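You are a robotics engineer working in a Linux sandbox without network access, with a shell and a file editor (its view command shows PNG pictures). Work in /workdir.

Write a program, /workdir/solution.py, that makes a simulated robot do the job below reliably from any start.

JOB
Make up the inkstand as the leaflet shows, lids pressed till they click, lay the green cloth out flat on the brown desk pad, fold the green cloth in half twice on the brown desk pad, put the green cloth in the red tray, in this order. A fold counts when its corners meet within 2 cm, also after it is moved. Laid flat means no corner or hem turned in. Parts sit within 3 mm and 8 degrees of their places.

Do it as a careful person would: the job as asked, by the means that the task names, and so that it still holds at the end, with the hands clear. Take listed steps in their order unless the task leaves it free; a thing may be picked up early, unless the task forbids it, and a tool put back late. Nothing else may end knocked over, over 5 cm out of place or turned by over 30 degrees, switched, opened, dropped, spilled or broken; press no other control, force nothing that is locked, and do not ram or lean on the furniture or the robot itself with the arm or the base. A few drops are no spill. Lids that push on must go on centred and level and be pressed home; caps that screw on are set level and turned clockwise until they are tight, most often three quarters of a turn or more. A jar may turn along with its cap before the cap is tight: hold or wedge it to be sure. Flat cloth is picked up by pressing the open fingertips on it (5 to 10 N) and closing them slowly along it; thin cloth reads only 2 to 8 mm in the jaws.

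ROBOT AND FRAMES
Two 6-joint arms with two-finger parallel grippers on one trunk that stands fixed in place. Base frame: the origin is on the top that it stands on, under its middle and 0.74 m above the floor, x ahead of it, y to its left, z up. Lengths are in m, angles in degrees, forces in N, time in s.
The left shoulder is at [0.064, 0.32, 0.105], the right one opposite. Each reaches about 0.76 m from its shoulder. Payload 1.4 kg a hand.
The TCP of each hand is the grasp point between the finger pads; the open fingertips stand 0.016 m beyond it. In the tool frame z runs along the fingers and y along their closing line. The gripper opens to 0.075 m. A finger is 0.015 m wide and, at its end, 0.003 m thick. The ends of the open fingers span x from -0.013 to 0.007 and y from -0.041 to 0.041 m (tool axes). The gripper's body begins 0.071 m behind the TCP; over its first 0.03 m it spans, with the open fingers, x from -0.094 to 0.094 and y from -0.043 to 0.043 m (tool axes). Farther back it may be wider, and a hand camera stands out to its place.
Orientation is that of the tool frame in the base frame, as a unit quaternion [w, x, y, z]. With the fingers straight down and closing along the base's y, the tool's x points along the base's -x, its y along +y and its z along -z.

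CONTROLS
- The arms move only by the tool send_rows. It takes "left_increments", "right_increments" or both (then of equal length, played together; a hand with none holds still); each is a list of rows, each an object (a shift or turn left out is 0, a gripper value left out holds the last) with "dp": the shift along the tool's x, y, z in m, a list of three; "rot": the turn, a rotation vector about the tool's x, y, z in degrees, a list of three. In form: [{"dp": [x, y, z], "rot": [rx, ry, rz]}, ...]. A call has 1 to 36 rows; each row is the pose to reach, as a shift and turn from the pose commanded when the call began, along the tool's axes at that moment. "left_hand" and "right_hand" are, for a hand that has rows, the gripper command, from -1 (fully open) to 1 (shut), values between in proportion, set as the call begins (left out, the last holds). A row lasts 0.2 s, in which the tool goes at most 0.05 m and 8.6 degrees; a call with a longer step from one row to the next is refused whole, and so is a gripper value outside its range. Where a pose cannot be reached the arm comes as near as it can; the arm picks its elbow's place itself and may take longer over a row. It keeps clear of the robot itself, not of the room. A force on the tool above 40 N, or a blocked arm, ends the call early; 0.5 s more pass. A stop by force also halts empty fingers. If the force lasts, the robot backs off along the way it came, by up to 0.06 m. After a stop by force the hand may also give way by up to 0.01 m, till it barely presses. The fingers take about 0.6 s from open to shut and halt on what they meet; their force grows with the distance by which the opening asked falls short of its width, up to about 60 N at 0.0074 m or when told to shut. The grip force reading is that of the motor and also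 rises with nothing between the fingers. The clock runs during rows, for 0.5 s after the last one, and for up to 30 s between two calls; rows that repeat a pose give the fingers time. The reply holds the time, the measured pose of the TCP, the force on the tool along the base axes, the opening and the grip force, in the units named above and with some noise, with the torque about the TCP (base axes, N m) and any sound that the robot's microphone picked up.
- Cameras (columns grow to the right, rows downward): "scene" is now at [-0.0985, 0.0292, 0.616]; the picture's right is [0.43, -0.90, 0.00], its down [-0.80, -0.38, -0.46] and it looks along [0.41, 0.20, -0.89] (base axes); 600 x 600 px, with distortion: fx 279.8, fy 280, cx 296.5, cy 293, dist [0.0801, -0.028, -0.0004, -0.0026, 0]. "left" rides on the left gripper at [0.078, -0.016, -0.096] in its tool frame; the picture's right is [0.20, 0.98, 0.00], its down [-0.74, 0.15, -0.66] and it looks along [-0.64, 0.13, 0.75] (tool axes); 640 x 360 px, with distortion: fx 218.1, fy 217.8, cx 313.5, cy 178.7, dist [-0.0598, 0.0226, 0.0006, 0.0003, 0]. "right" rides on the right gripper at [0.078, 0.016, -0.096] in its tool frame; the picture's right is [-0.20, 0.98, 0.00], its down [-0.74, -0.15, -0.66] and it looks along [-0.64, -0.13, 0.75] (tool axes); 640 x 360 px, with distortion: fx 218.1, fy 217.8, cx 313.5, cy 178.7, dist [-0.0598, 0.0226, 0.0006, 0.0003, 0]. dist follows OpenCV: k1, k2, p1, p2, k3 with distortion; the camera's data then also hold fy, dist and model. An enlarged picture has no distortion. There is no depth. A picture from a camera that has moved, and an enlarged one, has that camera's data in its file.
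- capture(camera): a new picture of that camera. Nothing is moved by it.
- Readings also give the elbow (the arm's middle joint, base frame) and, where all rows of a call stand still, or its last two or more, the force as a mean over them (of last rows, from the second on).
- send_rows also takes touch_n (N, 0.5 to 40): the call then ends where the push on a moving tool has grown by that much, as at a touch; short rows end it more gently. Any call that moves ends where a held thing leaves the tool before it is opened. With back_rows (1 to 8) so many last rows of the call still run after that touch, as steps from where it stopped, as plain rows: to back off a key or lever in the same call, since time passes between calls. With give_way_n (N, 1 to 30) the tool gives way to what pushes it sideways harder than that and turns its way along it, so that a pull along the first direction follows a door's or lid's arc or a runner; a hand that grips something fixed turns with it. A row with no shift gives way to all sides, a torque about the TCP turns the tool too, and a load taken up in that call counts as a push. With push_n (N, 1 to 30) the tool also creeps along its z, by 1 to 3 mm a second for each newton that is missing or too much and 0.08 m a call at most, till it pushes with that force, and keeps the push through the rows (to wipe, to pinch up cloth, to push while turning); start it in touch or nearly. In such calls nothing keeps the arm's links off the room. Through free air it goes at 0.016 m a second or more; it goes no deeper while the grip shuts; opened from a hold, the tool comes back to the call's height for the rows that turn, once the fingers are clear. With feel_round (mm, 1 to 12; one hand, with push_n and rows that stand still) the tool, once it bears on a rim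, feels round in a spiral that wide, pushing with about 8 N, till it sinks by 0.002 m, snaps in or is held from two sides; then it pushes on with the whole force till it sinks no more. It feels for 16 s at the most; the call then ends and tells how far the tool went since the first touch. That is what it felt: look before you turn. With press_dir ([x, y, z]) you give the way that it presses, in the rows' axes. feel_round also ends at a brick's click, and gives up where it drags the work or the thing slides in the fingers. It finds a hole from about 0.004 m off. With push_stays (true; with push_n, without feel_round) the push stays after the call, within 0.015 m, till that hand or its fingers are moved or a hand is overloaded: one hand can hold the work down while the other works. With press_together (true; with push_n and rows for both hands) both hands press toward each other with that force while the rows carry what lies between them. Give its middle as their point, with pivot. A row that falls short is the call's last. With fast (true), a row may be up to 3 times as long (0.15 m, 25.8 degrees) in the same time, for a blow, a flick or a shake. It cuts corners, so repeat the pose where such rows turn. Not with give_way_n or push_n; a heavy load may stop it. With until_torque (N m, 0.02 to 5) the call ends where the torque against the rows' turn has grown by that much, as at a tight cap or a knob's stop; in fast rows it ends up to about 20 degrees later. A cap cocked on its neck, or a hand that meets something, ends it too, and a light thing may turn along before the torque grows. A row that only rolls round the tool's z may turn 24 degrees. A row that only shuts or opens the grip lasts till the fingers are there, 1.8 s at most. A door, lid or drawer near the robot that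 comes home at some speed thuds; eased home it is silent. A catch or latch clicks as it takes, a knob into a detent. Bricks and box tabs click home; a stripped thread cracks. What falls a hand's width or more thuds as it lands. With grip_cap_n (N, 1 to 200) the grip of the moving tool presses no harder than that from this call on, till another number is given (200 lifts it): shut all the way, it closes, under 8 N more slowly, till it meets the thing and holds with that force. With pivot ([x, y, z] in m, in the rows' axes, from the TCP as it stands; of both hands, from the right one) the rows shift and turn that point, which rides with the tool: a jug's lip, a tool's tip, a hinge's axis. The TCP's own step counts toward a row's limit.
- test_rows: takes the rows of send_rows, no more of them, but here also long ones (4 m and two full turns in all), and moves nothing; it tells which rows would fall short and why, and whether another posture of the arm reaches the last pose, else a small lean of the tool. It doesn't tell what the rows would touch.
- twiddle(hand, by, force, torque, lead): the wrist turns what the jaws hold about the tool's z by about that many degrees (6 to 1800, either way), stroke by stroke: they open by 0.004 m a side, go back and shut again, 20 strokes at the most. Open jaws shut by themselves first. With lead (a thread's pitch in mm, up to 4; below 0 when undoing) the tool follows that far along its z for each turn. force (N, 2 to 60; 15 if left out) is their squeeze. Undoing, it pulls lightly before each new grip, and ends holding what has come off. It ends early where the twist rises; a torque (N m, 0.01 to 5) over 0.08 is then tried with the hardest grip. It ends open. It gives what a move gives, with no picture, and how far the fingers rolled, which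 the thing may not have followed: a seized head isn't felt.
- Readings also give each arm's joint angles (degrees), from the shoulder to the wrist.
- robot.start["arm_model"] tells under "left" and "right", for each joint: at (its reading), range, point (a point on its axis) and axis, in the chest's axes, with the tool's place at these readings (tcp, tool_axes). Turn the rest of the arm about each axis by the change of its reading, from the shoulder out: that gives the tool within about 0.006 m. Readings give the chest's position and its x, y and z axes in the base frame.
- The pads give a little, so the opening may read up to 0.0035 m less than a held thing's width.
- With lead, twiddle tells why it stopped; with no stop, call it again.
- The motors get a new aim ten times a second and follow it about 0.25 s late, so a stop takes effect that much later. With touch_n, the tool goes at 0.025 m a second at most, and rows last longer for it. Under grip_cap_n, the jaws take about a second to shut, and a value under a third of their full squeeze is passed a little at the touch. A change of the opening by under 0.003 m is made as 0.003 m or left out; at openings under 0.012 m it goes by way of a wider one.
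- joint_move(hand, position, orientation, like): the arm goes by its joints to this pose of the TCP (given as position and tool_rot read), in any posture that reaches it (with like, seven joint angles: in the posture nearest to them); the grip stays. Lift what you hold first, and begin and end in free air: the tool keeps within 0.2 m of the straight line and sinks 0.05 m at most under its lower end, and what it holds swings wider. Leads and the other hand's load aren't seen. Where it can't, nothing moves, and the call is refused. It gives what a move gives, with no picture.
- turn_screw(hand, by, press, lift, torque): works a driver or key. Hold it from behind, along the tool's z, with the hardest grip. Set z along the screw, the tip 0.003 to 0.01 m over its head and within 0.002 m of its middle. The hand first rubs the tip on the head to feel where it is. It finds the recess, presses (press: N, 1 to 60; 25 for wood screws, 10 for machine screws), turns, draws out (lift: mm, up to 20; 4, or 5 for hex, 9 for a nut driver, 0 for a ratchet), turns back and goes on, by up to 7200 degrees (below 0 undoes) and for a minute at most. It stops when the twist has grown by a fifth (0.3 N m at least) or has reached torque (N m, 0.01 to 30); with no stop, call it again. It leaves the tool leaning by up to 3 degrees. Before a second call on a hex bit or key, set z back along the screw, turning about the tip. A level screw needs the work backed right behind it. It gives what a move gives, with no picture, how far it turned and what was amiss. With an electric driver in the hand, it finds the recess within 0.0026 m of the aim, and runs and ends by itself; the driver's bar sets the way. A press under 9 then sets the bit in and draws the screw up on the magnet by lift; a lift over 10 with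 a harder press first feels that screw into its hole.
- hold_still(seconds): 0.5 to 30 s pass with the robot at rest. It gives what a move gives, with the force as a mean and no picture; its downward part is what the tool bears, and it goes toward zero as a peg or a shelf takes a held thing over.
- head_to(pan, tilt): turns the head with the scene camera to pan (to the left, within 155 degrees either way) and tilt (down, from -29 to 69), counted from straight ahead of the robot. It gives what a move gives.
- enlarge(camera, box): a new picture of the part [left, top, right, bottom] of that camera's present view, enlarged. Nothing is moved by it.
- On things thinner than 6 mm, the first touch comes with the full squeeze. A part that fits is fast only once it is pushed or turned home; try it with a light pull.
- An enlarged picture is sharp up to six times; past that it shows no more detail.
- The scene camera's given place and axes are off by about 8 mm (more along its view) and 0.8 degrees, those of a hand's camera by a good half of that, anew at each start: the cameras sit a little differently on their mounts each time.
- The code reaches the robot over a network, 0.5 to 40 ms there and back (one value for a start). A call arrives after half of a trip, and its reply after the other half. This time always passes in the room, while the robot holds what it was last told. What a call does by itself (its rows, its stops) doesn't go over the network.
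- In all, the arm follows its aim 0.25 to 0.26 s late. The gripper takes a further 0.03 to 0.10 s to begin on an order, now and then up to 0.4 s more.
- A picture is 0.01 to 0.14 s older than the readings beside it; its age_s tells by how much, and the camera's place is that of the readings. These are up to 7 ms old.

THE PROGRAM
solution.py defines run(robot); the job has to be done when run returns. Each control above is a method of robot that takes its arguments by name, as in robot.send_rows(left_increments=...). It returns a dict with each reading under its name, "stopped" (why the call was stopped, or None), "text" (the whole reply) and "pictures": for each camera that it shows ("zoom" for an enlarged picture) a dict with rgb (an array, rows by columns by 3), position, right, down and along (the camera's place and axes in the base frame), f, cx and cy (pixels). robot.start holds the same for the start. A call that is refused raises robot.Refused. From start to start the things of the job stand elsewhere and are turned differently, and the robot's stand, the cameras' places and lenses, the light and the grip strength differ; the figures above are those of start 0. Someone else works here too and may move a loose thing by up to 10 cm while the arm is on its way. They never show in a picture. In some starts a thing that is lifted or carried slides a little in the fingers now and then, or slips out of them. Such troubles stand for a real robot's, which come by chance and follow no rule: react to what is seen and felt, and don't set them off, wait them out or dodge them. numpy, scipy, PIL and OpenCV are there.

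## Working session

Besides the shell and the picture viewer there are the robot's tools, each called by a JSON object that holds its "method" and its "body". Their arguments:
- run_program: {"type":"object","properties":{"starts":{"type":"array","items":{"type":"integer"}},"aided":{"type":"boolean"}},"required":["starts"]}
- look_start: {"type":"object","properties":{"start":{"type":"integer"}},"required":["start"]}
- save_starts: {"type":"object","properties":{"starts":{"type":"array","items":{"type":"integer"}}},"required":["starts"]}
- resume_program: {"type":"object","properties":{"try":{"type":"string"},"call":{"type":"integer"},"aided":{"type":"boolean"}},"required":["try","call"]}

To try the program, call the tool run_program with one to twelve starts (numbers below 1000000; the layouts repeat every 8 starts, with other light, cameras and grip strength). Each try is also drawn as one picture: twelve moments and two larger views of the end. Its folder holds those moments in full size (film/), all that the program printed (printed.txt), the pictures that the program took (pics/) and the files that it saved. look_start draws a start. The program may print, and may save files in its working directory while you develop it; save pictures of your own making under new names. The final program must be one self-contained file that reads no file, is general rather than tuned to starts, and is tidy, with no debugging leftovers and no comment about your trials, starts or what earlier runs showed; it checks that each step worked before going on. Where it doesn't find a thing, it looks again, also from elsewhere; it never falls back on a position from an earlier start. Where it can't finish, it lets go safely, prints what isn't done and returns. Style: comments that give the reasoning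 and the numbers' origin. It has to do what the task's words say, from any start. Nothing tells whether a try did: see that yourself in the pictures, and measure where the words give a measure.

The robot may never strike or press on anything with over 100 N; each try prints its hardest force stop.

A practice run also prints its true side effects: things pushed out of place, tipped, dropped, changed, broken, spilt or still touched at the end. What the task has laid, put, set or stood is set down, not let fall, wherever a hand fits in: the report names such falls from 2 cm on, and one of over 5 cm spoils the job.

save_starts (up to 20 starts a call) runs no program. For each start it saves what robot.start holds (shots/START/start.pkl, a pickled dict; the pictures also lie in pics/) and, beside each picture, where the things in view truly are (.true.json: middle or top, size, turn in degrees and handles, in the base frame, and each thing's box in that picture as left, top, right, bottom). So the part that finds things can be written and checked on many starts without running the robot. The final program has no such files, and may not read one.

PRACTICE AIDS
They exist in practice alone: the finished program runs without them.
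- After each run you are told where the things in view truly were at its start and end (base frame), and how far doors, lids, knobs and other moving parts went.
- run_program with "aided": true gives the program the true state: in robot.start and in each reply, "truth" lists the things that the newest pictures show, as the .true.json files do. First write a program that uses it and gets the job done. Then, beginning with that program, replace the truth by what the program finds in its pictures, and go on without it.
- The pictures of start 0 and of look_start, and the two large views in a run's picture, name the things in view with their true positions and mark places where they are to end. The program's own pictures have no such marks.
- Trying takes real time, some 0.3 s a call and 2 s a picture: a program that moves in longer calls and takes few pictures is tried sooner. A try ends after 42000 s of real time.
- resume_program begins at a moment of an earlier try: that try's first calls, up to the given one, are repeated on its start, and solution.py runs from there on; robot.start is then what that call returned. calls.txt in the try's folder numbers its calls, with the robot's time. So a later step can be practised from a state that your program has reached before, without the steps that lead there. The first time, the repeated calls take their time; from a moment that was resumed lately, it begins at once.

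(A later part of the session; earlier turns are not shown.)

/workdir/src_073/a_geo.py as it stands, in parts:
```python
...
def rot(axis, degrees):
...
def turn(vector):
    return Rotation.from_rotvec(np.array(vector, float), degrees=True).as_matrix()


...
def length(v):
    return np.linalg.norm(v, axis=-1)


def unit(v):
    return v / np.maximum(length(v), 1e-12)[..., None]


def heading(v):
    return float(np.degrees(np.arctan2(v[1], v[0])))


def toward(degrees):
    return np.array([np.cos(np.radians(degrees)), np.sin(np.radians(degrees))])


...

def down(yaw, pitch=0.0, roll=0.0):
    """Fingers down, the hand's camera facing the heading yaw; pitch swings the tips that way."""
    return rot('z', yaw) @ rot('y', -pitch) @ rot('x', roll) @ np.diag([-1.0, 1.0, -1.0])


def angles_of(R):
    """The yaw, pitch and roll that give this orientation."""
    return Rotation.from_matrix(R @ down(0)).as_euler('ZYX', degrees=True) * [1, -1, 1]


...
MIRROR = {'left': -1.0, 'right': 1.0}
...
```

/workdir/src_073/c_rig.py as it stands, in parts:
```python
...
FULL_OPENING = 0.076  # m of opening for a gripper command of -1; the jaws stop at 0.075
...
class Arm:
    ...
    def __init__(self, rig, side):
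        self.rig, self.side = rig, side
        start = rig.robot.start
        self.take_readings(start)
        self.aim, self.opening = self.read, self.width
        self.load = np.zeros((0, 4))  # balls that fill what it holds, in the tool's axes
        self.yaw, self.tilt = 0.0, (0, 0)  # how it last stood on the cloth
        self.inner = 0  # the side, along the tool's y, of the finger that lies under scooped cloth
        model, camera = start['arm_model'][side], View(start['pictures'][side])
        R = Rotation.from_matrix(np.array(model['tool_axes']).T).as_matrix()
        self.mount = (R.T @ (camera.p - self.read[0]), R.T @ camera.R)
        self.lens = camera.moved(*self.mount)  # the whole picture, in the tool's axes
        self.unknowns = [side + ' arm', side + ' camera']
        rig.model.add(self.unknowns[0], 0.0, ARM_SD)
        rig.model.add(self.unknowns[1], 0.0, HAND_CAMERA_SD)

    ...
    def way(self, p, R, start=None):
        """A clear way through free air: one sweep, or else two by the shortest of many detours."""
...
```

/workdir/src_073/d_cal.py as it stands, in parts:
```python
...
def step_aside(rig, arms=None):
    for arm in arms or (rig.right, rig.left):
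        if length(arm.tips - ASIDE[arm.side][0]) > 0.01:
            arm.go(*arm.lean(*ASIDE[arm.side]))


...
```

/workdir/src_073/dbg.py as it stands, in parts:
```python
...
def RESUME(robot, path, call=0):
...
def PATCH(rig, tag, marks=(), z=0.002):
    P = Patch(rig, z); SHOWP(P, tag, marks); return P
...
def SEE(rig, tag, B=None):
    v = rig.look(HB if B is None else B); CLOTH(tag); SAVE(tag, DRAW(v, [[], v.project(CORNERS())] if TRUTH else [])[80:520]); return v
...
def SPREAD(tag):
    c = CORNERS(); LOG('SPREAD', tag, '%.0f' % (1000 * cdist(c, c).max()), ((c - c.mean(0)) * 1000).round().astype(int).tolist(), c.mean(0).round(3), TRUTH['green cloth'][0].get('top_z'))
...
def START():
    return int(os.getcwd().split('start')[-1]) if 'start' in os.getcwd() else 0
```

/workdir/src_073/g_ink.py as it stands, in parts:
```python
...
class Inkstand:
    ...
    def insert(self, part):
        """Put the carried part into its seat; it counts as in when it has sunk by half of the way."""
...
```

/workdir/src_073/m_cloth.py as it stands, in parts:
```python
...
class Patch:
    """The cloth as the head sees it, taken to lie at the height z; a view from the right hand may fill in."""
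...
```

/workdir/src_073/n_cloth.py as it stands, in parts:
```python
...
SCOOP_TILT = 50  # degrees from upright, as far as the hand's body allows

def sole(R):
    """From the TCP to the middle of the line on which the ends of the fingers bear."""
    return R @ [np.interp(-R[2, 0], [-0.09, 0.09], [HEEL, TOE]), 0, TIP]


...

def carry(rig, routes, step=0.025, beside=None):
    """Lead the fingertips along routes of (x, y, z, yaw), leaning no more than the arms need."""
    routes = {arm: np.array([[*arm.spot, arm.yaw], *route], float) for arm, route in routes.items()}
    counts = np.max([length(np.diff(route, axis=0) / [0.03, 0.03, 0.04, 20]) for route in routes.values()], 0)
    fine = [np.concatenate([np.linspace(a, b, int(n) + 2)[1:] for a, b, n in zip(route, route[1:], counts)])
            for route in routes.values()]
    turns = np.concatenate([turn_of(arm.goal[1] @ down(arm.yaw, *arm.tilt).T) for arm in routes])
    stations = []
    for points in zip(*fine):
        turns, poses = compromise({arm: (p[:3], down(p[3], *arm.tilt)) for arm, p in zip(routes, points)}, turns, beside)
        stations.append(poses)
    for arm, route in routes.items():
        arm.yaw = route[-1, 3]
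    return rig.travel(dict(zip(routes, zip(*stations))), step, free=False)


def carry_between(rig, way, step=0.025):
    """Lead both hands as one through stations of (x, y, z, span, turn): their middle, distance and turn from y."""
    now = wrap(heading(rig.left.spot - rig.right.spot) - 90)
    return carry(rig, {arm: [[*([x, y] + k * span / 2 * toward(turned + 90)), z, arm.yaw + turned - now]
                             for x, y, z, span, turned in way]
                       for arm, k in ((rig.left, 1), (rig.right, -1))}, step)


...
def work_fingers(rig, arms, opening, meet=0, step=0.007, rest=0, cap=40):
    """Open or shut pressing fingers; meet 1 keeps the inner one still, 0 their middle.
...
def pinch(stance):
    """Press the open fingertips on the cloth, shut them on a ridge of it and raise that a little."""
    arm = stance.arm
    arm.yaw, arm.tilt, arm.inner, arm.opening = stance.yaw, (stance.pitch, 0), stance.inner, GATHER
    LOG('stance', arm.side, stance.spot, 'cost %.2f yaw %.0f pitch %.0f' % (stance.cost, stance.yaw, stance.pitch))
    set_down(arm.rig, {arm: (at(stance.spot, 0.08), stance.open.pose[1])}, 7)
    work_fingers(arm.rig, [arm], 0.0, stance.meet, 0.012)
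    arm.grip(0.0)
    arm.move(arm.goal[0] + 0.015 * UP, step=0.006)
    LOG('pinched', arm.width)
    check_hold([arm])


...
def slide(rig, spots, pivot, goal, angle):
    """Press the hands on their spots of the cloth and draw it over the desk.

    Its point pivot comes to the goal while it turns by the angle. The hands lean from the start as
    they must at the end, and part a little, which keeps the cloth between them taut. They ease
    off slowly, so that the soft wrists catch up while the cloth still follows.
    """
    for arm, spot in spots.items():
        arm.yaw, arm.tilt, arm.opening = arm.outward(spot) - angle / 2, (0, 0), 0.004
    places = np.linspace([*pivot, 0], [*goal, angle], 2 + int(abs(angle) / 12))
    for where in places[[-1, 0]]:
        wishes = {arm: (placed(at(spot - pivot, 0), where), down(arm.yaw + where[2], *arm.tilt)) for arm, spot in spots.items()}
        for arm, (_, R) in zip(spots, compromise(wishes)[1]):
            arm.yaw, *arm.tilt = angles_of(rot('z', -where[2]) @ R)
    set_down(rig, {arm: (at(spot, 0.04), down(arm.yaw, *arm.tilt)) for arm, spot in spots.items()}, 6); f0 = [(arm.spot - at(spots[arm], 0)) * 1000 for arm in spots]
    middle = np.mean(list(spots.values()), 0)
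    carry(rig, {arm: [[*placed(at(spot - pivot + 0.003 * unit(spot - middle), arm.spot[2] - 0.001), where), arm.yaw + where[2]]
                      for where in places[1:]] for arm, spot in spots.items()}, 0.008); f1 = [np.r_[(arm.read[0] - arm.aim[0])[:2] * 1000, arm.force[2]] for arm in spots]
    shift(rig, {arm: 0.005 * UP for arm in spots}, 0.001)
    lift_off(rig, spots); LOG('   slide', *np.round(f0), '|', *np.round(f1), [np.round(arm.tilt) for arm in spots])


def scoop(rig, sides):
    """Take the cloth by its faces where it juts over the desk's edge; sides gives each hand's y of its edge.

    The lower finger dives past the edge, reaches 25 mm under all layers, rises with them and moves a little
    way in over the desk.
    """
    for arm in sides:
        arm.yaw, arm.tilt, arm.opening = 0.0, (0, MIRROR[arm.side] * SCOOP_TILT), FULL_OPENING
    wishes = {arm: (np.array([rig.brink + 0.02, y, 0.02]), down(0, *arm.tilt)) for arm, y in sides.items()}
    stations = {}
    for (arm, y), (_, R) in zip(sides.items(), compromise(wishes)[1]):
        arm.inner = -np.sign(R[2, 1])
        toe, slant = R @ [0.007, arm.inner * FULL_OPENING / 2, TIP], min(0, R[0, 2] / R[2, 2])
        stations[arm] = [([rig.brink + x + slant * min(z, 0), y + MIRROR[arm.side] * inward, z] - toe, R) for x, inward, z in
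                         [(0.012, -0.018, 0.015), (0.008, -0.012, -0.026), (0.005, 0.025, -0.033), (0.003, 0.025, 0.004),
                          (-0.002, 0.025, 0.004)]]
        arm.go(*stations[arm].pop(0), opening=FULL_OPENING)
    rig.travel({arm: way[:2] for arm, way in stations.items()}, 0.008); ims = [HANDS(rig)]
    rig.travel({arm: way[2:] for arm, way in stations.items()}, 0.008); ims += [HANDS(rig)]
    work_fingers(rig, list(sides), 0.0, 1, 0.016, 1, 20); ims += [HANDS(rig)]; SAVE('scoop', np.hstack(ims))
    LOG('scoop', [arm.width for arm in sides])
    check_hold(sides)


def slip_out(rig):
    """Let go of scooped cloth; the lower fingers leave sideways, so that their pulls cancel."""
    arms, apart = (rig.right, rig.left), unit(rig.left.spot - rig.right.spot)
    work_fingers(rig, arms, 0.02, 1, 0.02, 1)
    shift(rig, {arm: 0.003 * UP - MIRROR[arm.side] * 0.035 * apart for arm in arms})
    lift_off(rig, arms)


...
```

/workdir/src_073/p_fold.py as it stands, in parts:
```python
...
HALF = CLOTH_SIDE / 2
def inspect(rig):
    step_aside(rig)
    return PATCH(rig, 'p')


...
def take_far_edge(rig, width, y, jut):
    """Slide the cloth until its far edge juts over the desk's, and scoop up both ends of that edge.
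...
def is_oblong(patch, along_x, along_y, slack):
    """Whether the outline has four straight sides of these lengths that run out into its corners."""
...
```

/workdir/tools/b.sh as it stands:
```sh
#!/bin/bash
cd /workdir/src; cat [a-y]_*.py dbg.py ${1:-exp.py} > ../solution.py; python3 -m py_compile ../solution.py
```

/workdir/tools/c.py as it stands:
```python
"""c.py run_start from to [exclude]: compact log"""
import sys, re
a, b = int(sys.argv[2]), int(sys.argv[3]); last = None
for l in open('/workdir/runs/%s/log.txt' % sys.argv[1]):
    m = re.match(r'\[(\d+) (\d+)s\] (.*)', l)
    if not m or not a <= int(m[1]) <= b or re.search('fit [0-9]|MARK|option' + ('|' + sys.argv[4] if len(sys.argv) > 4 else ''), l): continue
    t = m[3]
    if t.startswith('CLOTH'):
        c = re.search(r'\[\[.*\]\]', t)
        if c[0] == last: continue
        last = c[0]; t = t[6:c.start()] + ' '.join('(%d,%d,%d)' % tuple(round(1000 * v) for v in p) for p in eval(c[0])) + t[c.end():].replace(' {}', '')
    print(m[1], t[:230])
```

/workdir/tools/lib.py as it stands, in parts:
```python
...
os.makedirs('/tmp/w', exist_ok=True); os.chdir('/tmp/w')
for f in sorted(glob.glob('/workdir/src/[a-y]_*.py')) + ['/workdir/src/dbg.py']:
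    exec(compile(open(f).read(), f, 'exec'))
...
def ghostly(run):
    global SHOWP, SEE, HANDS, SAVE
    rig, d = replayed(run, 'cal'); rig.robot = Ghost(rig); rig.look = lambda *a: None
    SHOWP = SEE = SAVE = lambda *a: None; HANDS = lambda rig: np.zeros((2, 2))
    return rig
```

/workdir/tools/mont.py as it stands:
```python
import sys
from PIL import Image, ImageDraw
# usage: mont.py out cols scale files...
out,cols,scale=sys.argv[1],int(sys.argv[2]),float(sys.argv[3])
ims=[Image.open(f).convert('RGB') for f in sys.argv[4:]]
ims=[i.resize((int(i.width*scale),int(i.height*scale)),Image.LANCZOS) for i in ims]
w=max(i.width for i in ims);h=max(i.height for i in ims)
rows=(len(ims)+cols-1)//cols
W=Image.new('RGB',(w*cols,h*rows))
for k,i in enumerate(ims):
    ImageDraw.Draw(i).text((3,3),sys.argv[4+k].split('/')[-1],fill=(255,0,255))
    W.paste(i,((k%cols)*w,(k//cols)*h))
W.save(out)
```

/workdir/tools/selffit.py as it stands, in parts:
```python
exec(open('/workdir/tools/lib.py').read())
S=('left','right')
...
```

```bash
cd /workdir && python3 - <<'E'
import sys; sys.path.insert(0,'tools')
from ed import *
import inspect; print(inspect.getsource(sys.modules['ed']))
E
python3 - <<'E'
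import sys; sys.path.insert(0,'/workdir/tools')
def rep(f,a,b):
    f='/workdir/src/'+f; s=open(f).read(); assert s.count(a)==1,(f,a,s.count(a)); open(f,'w').write(s.replace(a,b))
rep('a_geo.py','''def down(yaw, pitch=0.0, roll=0.0):
    """Fingers down, the hand's camera facing the heading yaw; pitch swings the tips that way."""
    return rot('z', yaw) @ rot('y', -pitch) @ rot('x', roll) @ np.diag([-1.0, 1.0, -1.0])''','''def down(yaw, pitch=0.0, roll=0.0, spin=0.0):
    """Fingers down, the hand's camera facing the heading yaw.

    pitch swings the tips that way and roll to the left of it; spin then turns the hand about its own axis.
    """
    return rot('z', yaw) @ rot('y', -pitch) @ rot('x', roll) @ rot('z', spin) @ np.diag([-1.0, 1.0, -1.0])''')
rep('n_cloth.py','''def carry(rig, routes, step=0.025, beside=None):
    """Lead the fingertips along routes of (x, y, z, yaw), leaning no more than the arms need."""
    routes = {arm: np.array([[*arm.spot, arm.yaw], *route], float) for arm, route in routes.items()}
    counts = np.max([length(np.diff(route, axis=0) / [0.03, 0.03, 0.04, 20]) for route in routes.values()], 0)''','''def carry(rig, routes, step=0.025, beside=None):
    """Lead the fingertips along routes of (x, y, z, yaw) and maybe a new tilt, leaning no more than the arms need."""
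    routes = {arm: np.array([[*station, *arm.tilt][:7] for station in [[*arm.spot, arm.yaw], *route]], float)
              for arm, route in routes.items()}
    counts = np.max([length(np.diff(route, axis=0) / ([0.03, 0.03, 0.04] + 4 * [20])) for route in routes.values()], 0)''')
rep('n_cloth.py','down(p[3], *arm.tilt)) for arm, p in','down(*p[3:])) for arm, p in')
rep('n_cloth.py','arm.yaw = route[-1, 3]','arm.yaw, *arm.tilt = route[-1, 3:]')
rep('n_cloth.py','''    return carry(rig, {arm: [[*([x, y] + k * span / 2 * toward(turned + 90)), z, arm.yaw + turned - now]
                             for x, y, z, span, turned in way]''','''    return carry(rig, {arm: [[*([x, y] + k * span / 2 * toward(turned + 90)), z, arm.yaw + turned - now,
                              *(scooping(arm, *flip) if flip else ())] for x, y, z, span, turned, *flip in way]''')
rep('n_cloth.py','''def sole(R):''','''def scooping(arm, flip=0.0):
    """The tilt of a hand that has scooped up an edge and turned it over by this share of half a turn.

    The left wrist runs out of roll first, and makes up for it by leaning.
    """
    return (20 * flip, -SCOOP_TILT + 5 * flip, -135 * flip) if arm.side == 'left' else (0, SCOOP_TILT, 175 * flip)


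def sole(R):''')
rep('n_cloth.py','stance.yaw, (stance.pitch, 0), stance.inner','stance.yaw, (stance.pitch, 0, 0), stance.inner')
rep('n_cloth.py','angle / 2, (0, 0), 0.004','angle / 2, (0, 0, 0), 0.004')
rep('n_cloth.py',"arm.yaw, *arm.tilt = angles_of(rot('z', -where[2]) @ R)","arm.yaw, *arm.tilt = *angles_of(rot('z', -where[2]) @ R), 0")
rep('n_cloth.py','0.0, (0, MIRROR[arm.side] * SCOOP_TILT), FULL_OPENING','0.0, scooping(arm), FULL_OPENING')
rep('c_rig.py','0.0, (0, 0)  # how','0.0, (0, 0, 0)  # how')
E
cat > src/exp_flip.txt <<'E'
def main(robot):
    rig, _ = RESUME(robot, '/workdir/runs/073_start%d/mark_turned.pkl' % START())
    y = 0.12
    (span, inset), b = take_far_edge(rig, HALF, y, 0.021), rig.brink
    middle = (rig.left.spot + rig.right.spot) / 2
    held = PATCH(rig, 'held', z=middle[2])
    lead = np.mean([held.rim[np.abs(held.rim[:, 1] - middle[1] - k * (span / 2 - 0.02)) < 0.008, 0].max() for k in (1, -1)]) - middle[0]
    LOG('lead', lead, middle, span, inset); y = middle[1]
    def go(tag, way, step=0.012):
        for x, y, z, turned, flip in way:
            carry_between(rig, [(x, y, z, span, turned, flip)], step)
            SEE(rig, '%s %d,%d' % (tag, x * 1000, z * 1000), np.array([[0.2, 0.25, 0], [0.45, 0.0, 0], [0.2, 0, 0], [x, 0.03, z], [x, 0.22, z]]))
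    def near():
        P = Patch(rig); e = P.rim[(P.rim @ [[-1, -1], [-1, 1]]).argmax(0)]; LOG('near', e.ravel()); return e
    go('drag', [(b + 0.01, y, 0.05, 0, 0), (b + 0.04, y, 0.11, 0, 0.15)])
    e = near(); x0, y = e.mean(0)
    go('arc', [(x0 + 0.15, y, 0.14, 0, 0.45), (x0 + 0.075, y, 0.11, 0, 0.7), (x0 + 0.035, y, 0.056, 0, 0.9)])
    e = near(); turned = heading(e[1] - e[0]) - 90
    goal = e[1] + lead * toward(turned) - (span / 2 + inset) * toward(turned + 90)
    go('down', [(*goal, 0.012, turned, 1.0)])
    slip_out(rig)
    is_oblong(inspect(rig), HALF, HALF, 0.012); SPREAD('fold2')
E
tools/b.sh exp_flip.txt; cat > /tmp/t22.py <<'E'
exec(open('/workdir/tools/lib.py').read())
LOG=print
for run in ('073_start20','073_start18','073_start16'):
    rig = ghostly(run); b=rig.brink; y=0.12; step_aside(rig)
    scoop(rig,{rig.right:y-0.078,rig.left:y+0.078}); span=0.107; x0=0.24
    for x,z,f in [(b+0.01,0.05,0),(b+0.04,0.11,0.15),(x0+0.15,0.14,0.45),(x0+0.075,0.11,0.7),(x0+0.035,0.056,0.9),(x0+0.01,0.012,1)]:
        carry_between(rig,[(x,y,z,span,0,f)],0.012)
        print(round(x,3),z,f,[((-a.goal[1][:,0]).round(2),a.goal[1][:,2].round(2)) for a in rig.arms], round(rig.robot.least,2))
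    slip_out(rig); step_aside(rig); print(rig.robot.least, rig.robot.where, rig.robot.t)
E
python3 /tmp/t22.py
```

```text
def sub(f,a,b,new):
    f='/workdir/src/'+f; s=open(f).read(); i=s.index(a); j=s.index(b,i+1) if b else len(s); open(f,'w').write(s[:i]+new+s[j:])
def rep(f,a,b):
    f='/workdir/src/'+f; s=open(f).read(); assert s.count(a)==1,(s.count(a),a); open(f,'w').write(s.replace(a,b))

scoop [0.002, 0.002]
0.455 0.05 0 [(array([ 1., -0.,  0.]), array([ 0.  ,  0.77, -0.64])), (array([ 1., -0.,  0.]), array([-0.  , -0.77, -0.64]))] 0.71
0.485 0.11 0.15 [(array([0.9 , 0.25, 0.36]), array([ 0.04,  0.78, -0.63])), (array([ 0.92, -0.21,  0.33]), array([ 0.06, -0.76, -0.65]))] 0.71
0.39 0.14 0.45 [(array([0.2 , 0.63, 0.75]), array([ 0.  ,  0.77, -0.64])), (array([ 0.38, -0.59,  0.71]), array([ 0.11, -0.74, -0.66]))] 0.71
0.315 0.11 0.7 [(array([-0.54,  0.54,  0.65]), array([ 0.  ,  0.77, -0.64])), (array([-0.25, -0.69,  0.68]), array([ 0.17, -0.73, -0.67]))] 0.71
0.275 0.056 0.9 [(array([-0.92,  0.25,  0.29]), array([ 0.  ,  0.77, -0.64])), (array([-0.67, -0.62,  0.41]), array([ 0.24, -0.7 , -0.67]))] 0.71
0.25 0.012 1 [(array([-0.99,  0.08,  0.08]), array([ 0.01,  0.76, -0.65])), (array([-0.77, -0.6 ,  0.23]), array([ 0.26, -0.62, -0.74]))] 0.71
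-0.3957006015667943 (['work_fingers'], 0, 2, 8) 45.8
scoop [0.002, 0.002]
0.453 0.05 0 [(array([1., 0., 0.]), array([-0.  ,  0.77, -0.64])), (array([1., 0., 0.]), array([ 0.  , -0.77, -0.64]))] 0.71
0.483 0.11 0.15 [(array([0.9 , 0.25, 0.37]), array([ 0.04,  0.78, -0.63])), (array([ 0.92, -0.21,  0.33]), array([ 0.06, -0.76, -0.65]))] 0.71
0.39 0.14 0.45 [(array([0.2 , 0.63, 0.75]), array([ 0.  ,  0.77, -0.64])), (array([ 0.38, -0.59,  0.71]), array([ 0.11, -0.74, -0.66]))] 0.71
0.315 0.11 0.7 [(array([-0.54,  0.54,  0.65]), array([ 0.  ,  0.77, -0.64])), (array([-0.25, -0.69,  0.68]), array([ 0.17, -0.73, -0.67]))] 0.71
0.275 0.056 0.9 [(array([-0.92,  0.25,  0.29]), array([-0.  ,  0.77, -0.64])), (array([-0.68, -0.6 ,  0.42]), array([ 0.22, -0.71, -0.67]))] 0.71
0.25 0.012 1 [(array([-0.99,  0.09,  0.09]), array([-0.  ,  0.69, -0.73])), (array([-0.79, -0.57,  0.24]), array([ 0.25, -0.64, -0.72]))] 0.71Traceback (most recent call last):
  File "/tmp/t22.py", line 9, in <module>
    slip_out(rig); step_aside(rig); print(rig.robot.least, rig.robot.where, rig.robot.t)
    ~~~~~~~~^^^^^
  File "/workdir/src/n_cloth.py", line 227, in slip_out
    shift(rig, {arm: 0.003 * UP - MIRROR[arm.side] * 0.035 * apart for arm in arms})
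    ~~~~~^^^^^^^^^^^^^^^^^^^^^^^^^^^^^^^^^^^^^^^^^^^^^^^^^^^^^^^^^^^^^^^^^^^^^^^^^^^
  File "/workdir/src/n_cloth.py", line 84, in shift
    return carry(rig, {arm: [[*(arm.spot + move), arm.yaw]] for arm, move in moves.items()}, step, beside)
  File "/workdir/src/n_cloth.py", line 72, in carry
    return rig.travel(dict(zip(routes, zip(*stations))), step, free=False)
           ~~~~~~~~~~^^^^^^^^^^^^^^^^^^^^^^^^^^^^^^^^^^^^^^^^^^^^^^^^^^^^^
  File "/workdir/src/c_rig.py", line 311, in travel
    raise Trouble('the arms would meet')
Trouble: the arms would meet
```

```bash
cd /workdir && python3 - <<'E'
import sys; sys.path.insert(0,'/workdir/tools')
from ed import *
rep('n_cloth.py','''unit(rig.left.spot - rig.right.spot)
    work_fingers(rig, arms, 0.02, 1, 0.02, 1)''','''unit(rig.left.spot - rig.right.spot)
    for arm in arms:
        arm.inner = -np.sign(arm.goal[1][2, 1])
    work_fingers(rig, arms, 0.02, 1, 0.02, 1)''')
E
sed -i 's/round(rig.robot.least,2))/round(rig.robot.least,2), round(rig.left.posture.apart(rig.right.posture),2), [a.posture.room[5:].round(1) for a in rig.arms])/' /tmp/t22.py; python3 /tmp/t22.py | cut -c1-260; grep -n "def step_aside" -A22 src/*.py; grep -n "def find_tray" -A32 src/*.py
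```

```text
scoop [0.002, 0.002]
0.455 0.05 0 [(array([ 1., -0.,  0.]), array([ 0.  ,  0.77, -0.64])), (array([ 1., -0.,  0.]), array([-0.  , -0.77, -0.64]))] 0.71 5.18 [array([10. ,  5.6, 13.4,  7.6]), array([14.3,  6.5,  9. ,  7.7])]
0.485 0.11 0.15 [(array([0.9 , 0.25, 0.36]), array([ 0.04,  0.78, -0.63])), (array([ 0.92, -0.21,  0.33]), array([ 0.06, -0.76, -0.65]))] 0.71 5.09 [array([13.1,  1.5, 10.4, 12.5]), array([12.3,  3.9,  8.3, 14.4])]
0.39 0.14 0.45 [(array([0.2 , 0.63, 0.75]), array([ 0.  ,  0.77, -0.64])), (array([ 0.38, -0.59,  0.71]), array([ 0.11, -0.74, -0.66]))] 0.71 3.94 [array([11. ,  6.5, 13.8, 12.2]), array([ 7.7,  8.7, 12. , 14.6])]
0.315 0.11 0.7 [(array([-0.54,  0.54,  0.65]), array([ 0.  ,  0.77, -0.64])), (array([-0.25, -0.69,  0.68]), array([ 0.17, -0.73, -0.67]))] 0.71 3.88 [array([ 6.8, 10.8, 14.2,  9.9]), array([ 4.1, 12.8,  9.9, 11.1])]
0.275 0.056 0.9 [(array([-0.92,  0.25,  0.29]), array([ 0.  ,  0.77, -0.64])), (array([-0.67, -0.62,  0.41]), array([ 0.24, -0.7 , -0.67]))] 0.71 4.61 [array([ 3.1, 13.7,  8.7,  5.6]), array([ 1.5, 16.1,  4.5,  7.2])]
0.25 0.012 1 [(array([-0.99,  0.08,  0.08]), array([ 0.01,  0.76, -0.65])), (array([-0.77, -0.6 ,  0.23]), array([ 0.26, -0.62, -0.74]))] 0.71 4.69 [array([ 1.4, 15. ,  5.8,  1.5]), array([ 1.3, 17.6,  1.4,  4.9])]
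0.7124791182931339 (['travel'], 0, 8, 18) 44.400000000000006
scoop [0.002, 0.002]
0.453 0.05 0 [(array([1., 0., 0.]), array([-0.  ,  0.77, -0.64])), (array([1., 0., 0.]), array([ 0.  , -0.77, -0.64]))] 0.71 5.19 [array([ 9.9,  5.5, 12.9,  7.2]), array([14.7,  6.4,  9. ,  7.7])]
0.483 0.11 0.15 [(array([0.9 , 0.25, 0.37]), array([ 0.04,  0.78, -0.63])), (array([ 0.92, -0.21,  0.33]), array([ 0.06, -0.76, -0.65]))] 0.71 5.11 [array([12.9,  1.5, 10. , 12.5]), array([12.7,  3.8,  8.1, 14.4])]
0.39 0.14 0.45 [(array([0.2 , 0.63, 0.75]), array([ 0.  ,  0.77, -0.64])), (array([ 0.38, -0.59,  0.71]), array([ 0.11, -0.74, -0.66]))] 0.71 3.88 [array([11.1,  6.4, 13.7, 12.1]), array([ 8.2,  8.6, 11.8, 14.6])]
0.315 0.11 0.7 [(array([-0.54,  0.54,  0.65]), array([ 0.  ,  0.77, -0.64])), (array([-0.25, -0.69,  0.68]), array([ 0.17, -0.73, -0.67]))] 0.71 3.9 [array([ 6.9, 10.8, 14.2,  9.2]), array([ 4.6, 12.8, 10.1, 11.1])]
0.275 0.056 0.9 [(array([-0.92,  0.25,  0.29]), array([-0.  ,  0.77, -0.64])), (array([-0.68, -0.6 ,  0.42]), array([ 0.22, -0.71, -0.67]))] 0.71 4.7 [array([ 3.2, 13.7,  9.1,  5.3]), array([ 1.7, 16. ,  4.9,  7.1])]
0.25 0.012 1 [(array([-0.99,  0.09,  0.09]), array([-0.  ,  0.69, -0.73])), (array([-0.79, -0.57,  0.24]), array([ 0.25, -0.64, -0.72]))] 0.71 4.56 [array([ 1.4, 14.3,  6.3,  1.2]), array([ 1.3, 17.6,  1.6,  4.6])]
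0.7124790741012027 (['travel'], 0, 8, 18) 45.60000000000001
scoop [0.002, 0.002]
0.457 0.05 0 [(array([ 1., -0., -0.]), array([ 0.  ,  0.77, -0.64])), (array([ 1., -0.,  0.]), array([-0.  , -0.77, -0.64]))] 0.54 4.84 [array([ 9.7,  5.9, 14. ,  7.7]), array([14.1,  5.9,  8.5,  7.7])]
0.487 0.11 0.15 [(array([0.9 , 0.27, 0.35]), array([ 0.02,  0.77, -0.64])), (array([ 0.92, -0.19,  0.35]), array([ 0.09, -0.76, -0.64]))] 0.54 4.77 [array([12.8,  1.6, 10.6, 13.7]), array([12.3,  3.7,  8.3, 14.4])]
0.39 0.14 0.45 [(array([0.2 , 0.63, 0.75]), array([ 0.  ,  0.77, -0.64])), (array([ 0.38, -0.59,  0.71]), array([ 0.11, -0.74, -0.66]))] 0.54 3.53 [array([11.4,  6.8, 14. , 11.9]), array([ 7.5,  8.5, 12. , 14.6])]
0.315 0.11 0.7 [(array([-0.54,  0.54,  0.65]), array([ 0.  ,  0.77, -0.64])), (array([-0.25, -0.69,  0.68]), array([ 0.17, -0.73, -0.67]))] 0.54 3.56 [array([ 7.2, 10.9, 14.3,  8.7]), array([ 3.8, 12.7, 10. , 11.1])]
0.275 0.056 0.9 [(array([-0.92,  0.25,  0.29]), array([ 0.  ,  0.77, -0.64])), (array([-0.66, -0.63,  0.41]), array([ 0.25, -0.7 , -0.67]))] 0.54 4.14 [array([ 3.5, 13.8,  8.5,  5.5]), array([ 1.4, 16.1,  4.7,  7.2])]
0.25 0.012 1 [(array([-1.  ,  0.06,  0.07]), array([ 0.  ,  0.77, -0.64])), (array([-0.75, -0.62,  0.23]), array([ 0.28, -0.61, -0.74]))] 0.54 4.35 [array([ 1.7, 15.2,  5.4,  1.8]), array([ 1.3, 17.6,  1.5,  4.8])]
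0.53749311171859 (['travel'], 10, 13, 18) 44.60000000000001
src/d_cal.py:146:def step_aside(rig, arms=None):
src/d_cal.py-147-    for arm in arms or (rig.right, rig.left):
src/d_cal.py-148-        if length(arm.tips - ASIDE[arm.side][0]) > 0.01:
src/d_cal.py-149-            arm.go(*arm.lean(*ASIDE[arm.side]))
src/d_cal.py-150-
src/d_cal.py-151-
src/d_cal.py-152-def beside_pad(rig, height):
src/d_cal.py-153-    """Balls that fill the front of the desk to the left of the pad, where the parts tray stands."""
src/d_cal.py-154-    plan = Plan((0.04, PAD_SIDE / 2 + 0.035), (0.21, 0.50), 0.04)
src/d_cal.py-155-    spots = placed(at(plan.xy.reshape(-1, 2), height - 0.035), rig.model['pad'])
src/d_cal.py-156-    return np.c_[spots, np.full(len(spots), 0.035)]
src/d_cal.py-157-
src/d_cal.py-158-
src/d_cal.py-159-def calibrate_arm(arm, heap):
src/d_cal.py-160-    """Show the hand its fingertips over bare spots of the pad, and then the pad from many sides."""
src/d_cal.py-161-    pad = arm.rig.model['pad']
src/d_cal.py-162-    spots = [placed([x, -MIRROR[arm.side] * y, 0.035], pad) for y in (0.11, 0.15, 0.05) for x in (0.14, 0.07, 0.0)]
src/d_cal.py-163-    for spot in sorted(spots, key=lambda spot: -min(length(heap.rim - spot[:2]).min(), 0.08))[:3]:
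src/d_cal.py-164-        arm.go(*arm.lean(spot, arm.outward(spot)))
src/d_cal.py-165-        if learn_fingertips(arm):
src/d_cal.py-166-            break
src/d_cal.py-167-        LOG('no fingertips')
src/d_cal.py-168-    else:
src/d_cal.py:121:def find_tray(rig):
src/d_cal.py-122-    """The place of the red tray, whose rim the hands keep clear of from then on."""
src/d_cal.py-123-    for pan in (None, 0, -30):
src/d_cal.py-124-        if pan is not None:
src/d_cal.py-125-            rig.turn_head(pan, GAZE[1])
src/d_cal.py-126-        where, score = locate(rig.look(), TRAY_OUTLINE, 0.013, np.array([0.6, -1.0, 0.4]), 0.3, DESK, np.arange(-45, 45, 2.0))
src/d_cal.py-127-        LOG('tray', where, score, TRUTH.get('red tray', [{}])[0].get('centre'))
src/d_cal.py-128-        if score > 0.3:
src/d_cal.py-129-            break
src/d_cal.py-130-    else:
src/d_cal.py-131-        raise Trouble('the red tray is not to be found')
src/d_cal.py-132-    if pan is not None:
src/d_cal.py-133-        rig.turn_head(*GAZE)
src/d_cal.py-134-    rig.obstacles['tray'] = carried(TRAY_RIM, pose_of(where))
src/d_cal.py-135-    return where
src/d_cal.py-136-
src/d_cal.py-137-
src/d_cal.py-138-def find_brink(rig):
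src/d_cal.py-139-    """The x of the desk's front edge, where its bright rim gives way to the floor."""
src/d_cal.py-140-    pad = rig.model['pad']
src/d_cal.py-141-    plan = Plan(pad[:2] + [PAD_SIDE / 2 + 0.01, -0.17], pad[:2] + [PAD_SIDE / 2 + 0.10, 0.15], 0.0005)
src/d_cal.py-142-    light = np.median(plan.picture(rig.look(at(plan.xy, 0.0)), 0.0)[0][..., 0], axis=1) ** 2
src/d_cal.py-143-    return plan.xy[ndimage.gaussian_filter1d(light, 2, order=1).argmin(), 0, 0]
src/d_cal.py-144-
src/d_cal.py-145-
src/d_cal.py-146-def step_aside(rig, arms=None):
src/d_cal.py-147-    for arm in arms or (rig.right, rig.left):
src/d_cal.py-148-        if length(arm.tips - ASIDE[arm.side][0]) > 0.01:
src/d_cal.py-149-            arm.go(*arm.lean(*ASIDE[arm.side]))
src/d_cal.py-150-
src/d_cal.py-151-
src/d_cal.py-152-def beside_pad(rig, height):
src/d_cal.py-153-    """Balls that fill the front of the desk to the left of the pad, where the parts tray stands."""
```

```bash
cd /workdir && tools/b.sh exp_flip.txt
```

```text
(no output)
```

{"method": "resume_program", "body": {"try": "073_start20", "call": 278, "aided": true}}

```text
start 20: the program ran to its end; ended at 563 s after 59 calls; force stops 0; side effects: none; picture: runs/076_start20/film.png
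truly, at the start (base frame, m): inkstand base middle [0.097, 0.565, 0.015], turned 79.0 degrees; inkwell middle [0.264, 0.61, 0.027], turned 95.0 degrees; pen socket middle [0.358, 0.501, 0.022], turned 90.0 degrees; desk pen middle [0.336, 0.45, 0.066], turned 90.0 degrees; inkwell middle [0.336, 0.61, 0.027], turned 86.0 degrees; pen socket middle [0.242, 0.501, 0.022], turned 90.0 degrees; desk pen middle [0.264, 0.45, 0.066], turned 90.0 degrees; sand shaker middle [0.3, 0.501, 0.028], turned 90.0 degrees; inkwell lid middle [0.336, 0.55, 0.015], turned 90.0 degrees; inkwell lid middle [0.264, 0.55, 0.015], turned 90.0 degrees; green cloth middle [0.185, 0.217, 0.025], its own corners [[0.276, 0.157, 0.006], [0.256, 0.236, 0.001], [0.128, 0.3, 0.001], [0.152, 0.144, 0.001]], 18% lying open; brown desk pad top [0.2, 0.215, 0.0], turned 90.0 degrees; red tray inside top [0.287, -0.12, 0.005], turned 97.0 degrees; red tray middle [0.287, -0.12, 0.011], turned 97.0 degrees; inkstand leaflet middle [-0.144, 0.504, 0.133], turned 88.0 degrees; inkstand parts tray middle [0.3, 0.535, 0.019], turned 90.0 degrees
truly, at the end (base frame, m): inkstand base middle [0.097, 0.565, 0.015], turned 79.0 degrees; pen socket middle [0.358, 0.501, 0.022], turned 90.0 degrees; desk pen middle [0.336, 0.45, 0.066], turned 90.0 degrees; desk pen middle [0.264, 0.45, 0.066], turned 90.0 degrees; sand shaker middle [0.3, 0.501, 0.028], turned 90.0 degrees; green cloth middle [0.302, 0.136, 0.004], its own corners [[0.231, 0.208, 0.013], [0.229, 0.203, 0.006], [0.238, 0.207, 0.001], [0.244, 0.213, 0.001]], 25% lying open; brown desk pad top [0.2, 0.215, 0.0], turned 90.0 degrees; red tray inside top [0.287, -0.12, 0.005], turned 97.0 degrees; inkstand parts tray middle [0.3, 0.535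, 0.019], turned 90.0 degrees; red tray middle [0.287, -0.12, 0.011], turned 97.0 degrees
```

```bash
cd /workdir; python3 tools/c.py 076_start20 0 999 | cut -c1-150;  python3 tools/mont.py pics/m.png 4 0.7 $(ls runs/076_start20/d*.jpg | grep -v scoop | tail -8)
```

```text
283 1 p area 0.52 (425,246,1) (423,243,3) (115,242,2) (115,251,1) 0.51 0.012
283 ends [0.4306 0.092  0.4226 0.243 ]
293    slide [ 1.  3. -1.] [ 0. -1.  3.] | [1. 8. 3.] [-9. -0.  6.] [array([22.,  9.,  0.]), array([ -3., -19.,   0.])]
297 2 p area 0.51 (462,202,-6) (463,197,0) (154,208,2) (155,217,1) 0.51 0.012
297 ends [0.4624 0.0468 0.4594 0.1943]
312 scoop [0.0023, 0.0023]
314 4 held area 0.50 (459,192,24) (461,189,23) (154,208,2) (155,217,1) 0.5 0.025
314 lead 0.010769135324530277 [0.4509 0.1231 0.0024] 0.10593566758430754 0.02499999950902959
316 drag 454,50 (463,193,67) (464,190,66) (167,207,2) (168,215,1) 0.47 0.071
318 drag 484,110 (497,191,132) (497,187,131) (246,205,1) (247,214,1) 0.41 0.139
320 near [0.2352 0.0572 0.2452 0.211 ]
322 arc 390,140 (394,197,171) (392,194,169) (239,207,1) (244,213,1) 0.26 0.174
324 arc 315,110 (308,195,141) (307,194,139) (239,207,1) (244,213,1) 0.24 0.141
326 arc 275,56 (258,192,84) (259,192,81) (239,207,1) (244,213,1) 0.24 0.084
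328 near [0.2379 0.0572 0.2423 0.2099]
330 down 250,12 (235,187,40) (237,188,37) (238,207,1) (244,213,1) 0.24 0.04
337 11 p area 0.25 (231,208,13) (229,203,6) (238,207,1) (244,213,1) 0.25 0.031
337 oblong off [ 2.  1.  4. -7.] blunt [4. 8. 3. 3.] ragged 6 skew 0.2 [0.3066 0.1324]
337 SPREAD fold2 19 [[-4, 0, 8], [-6, -5, 1], [3, -1, -4], [9, 5, -4]] [0.236 0.208 0.005] 0.031
```

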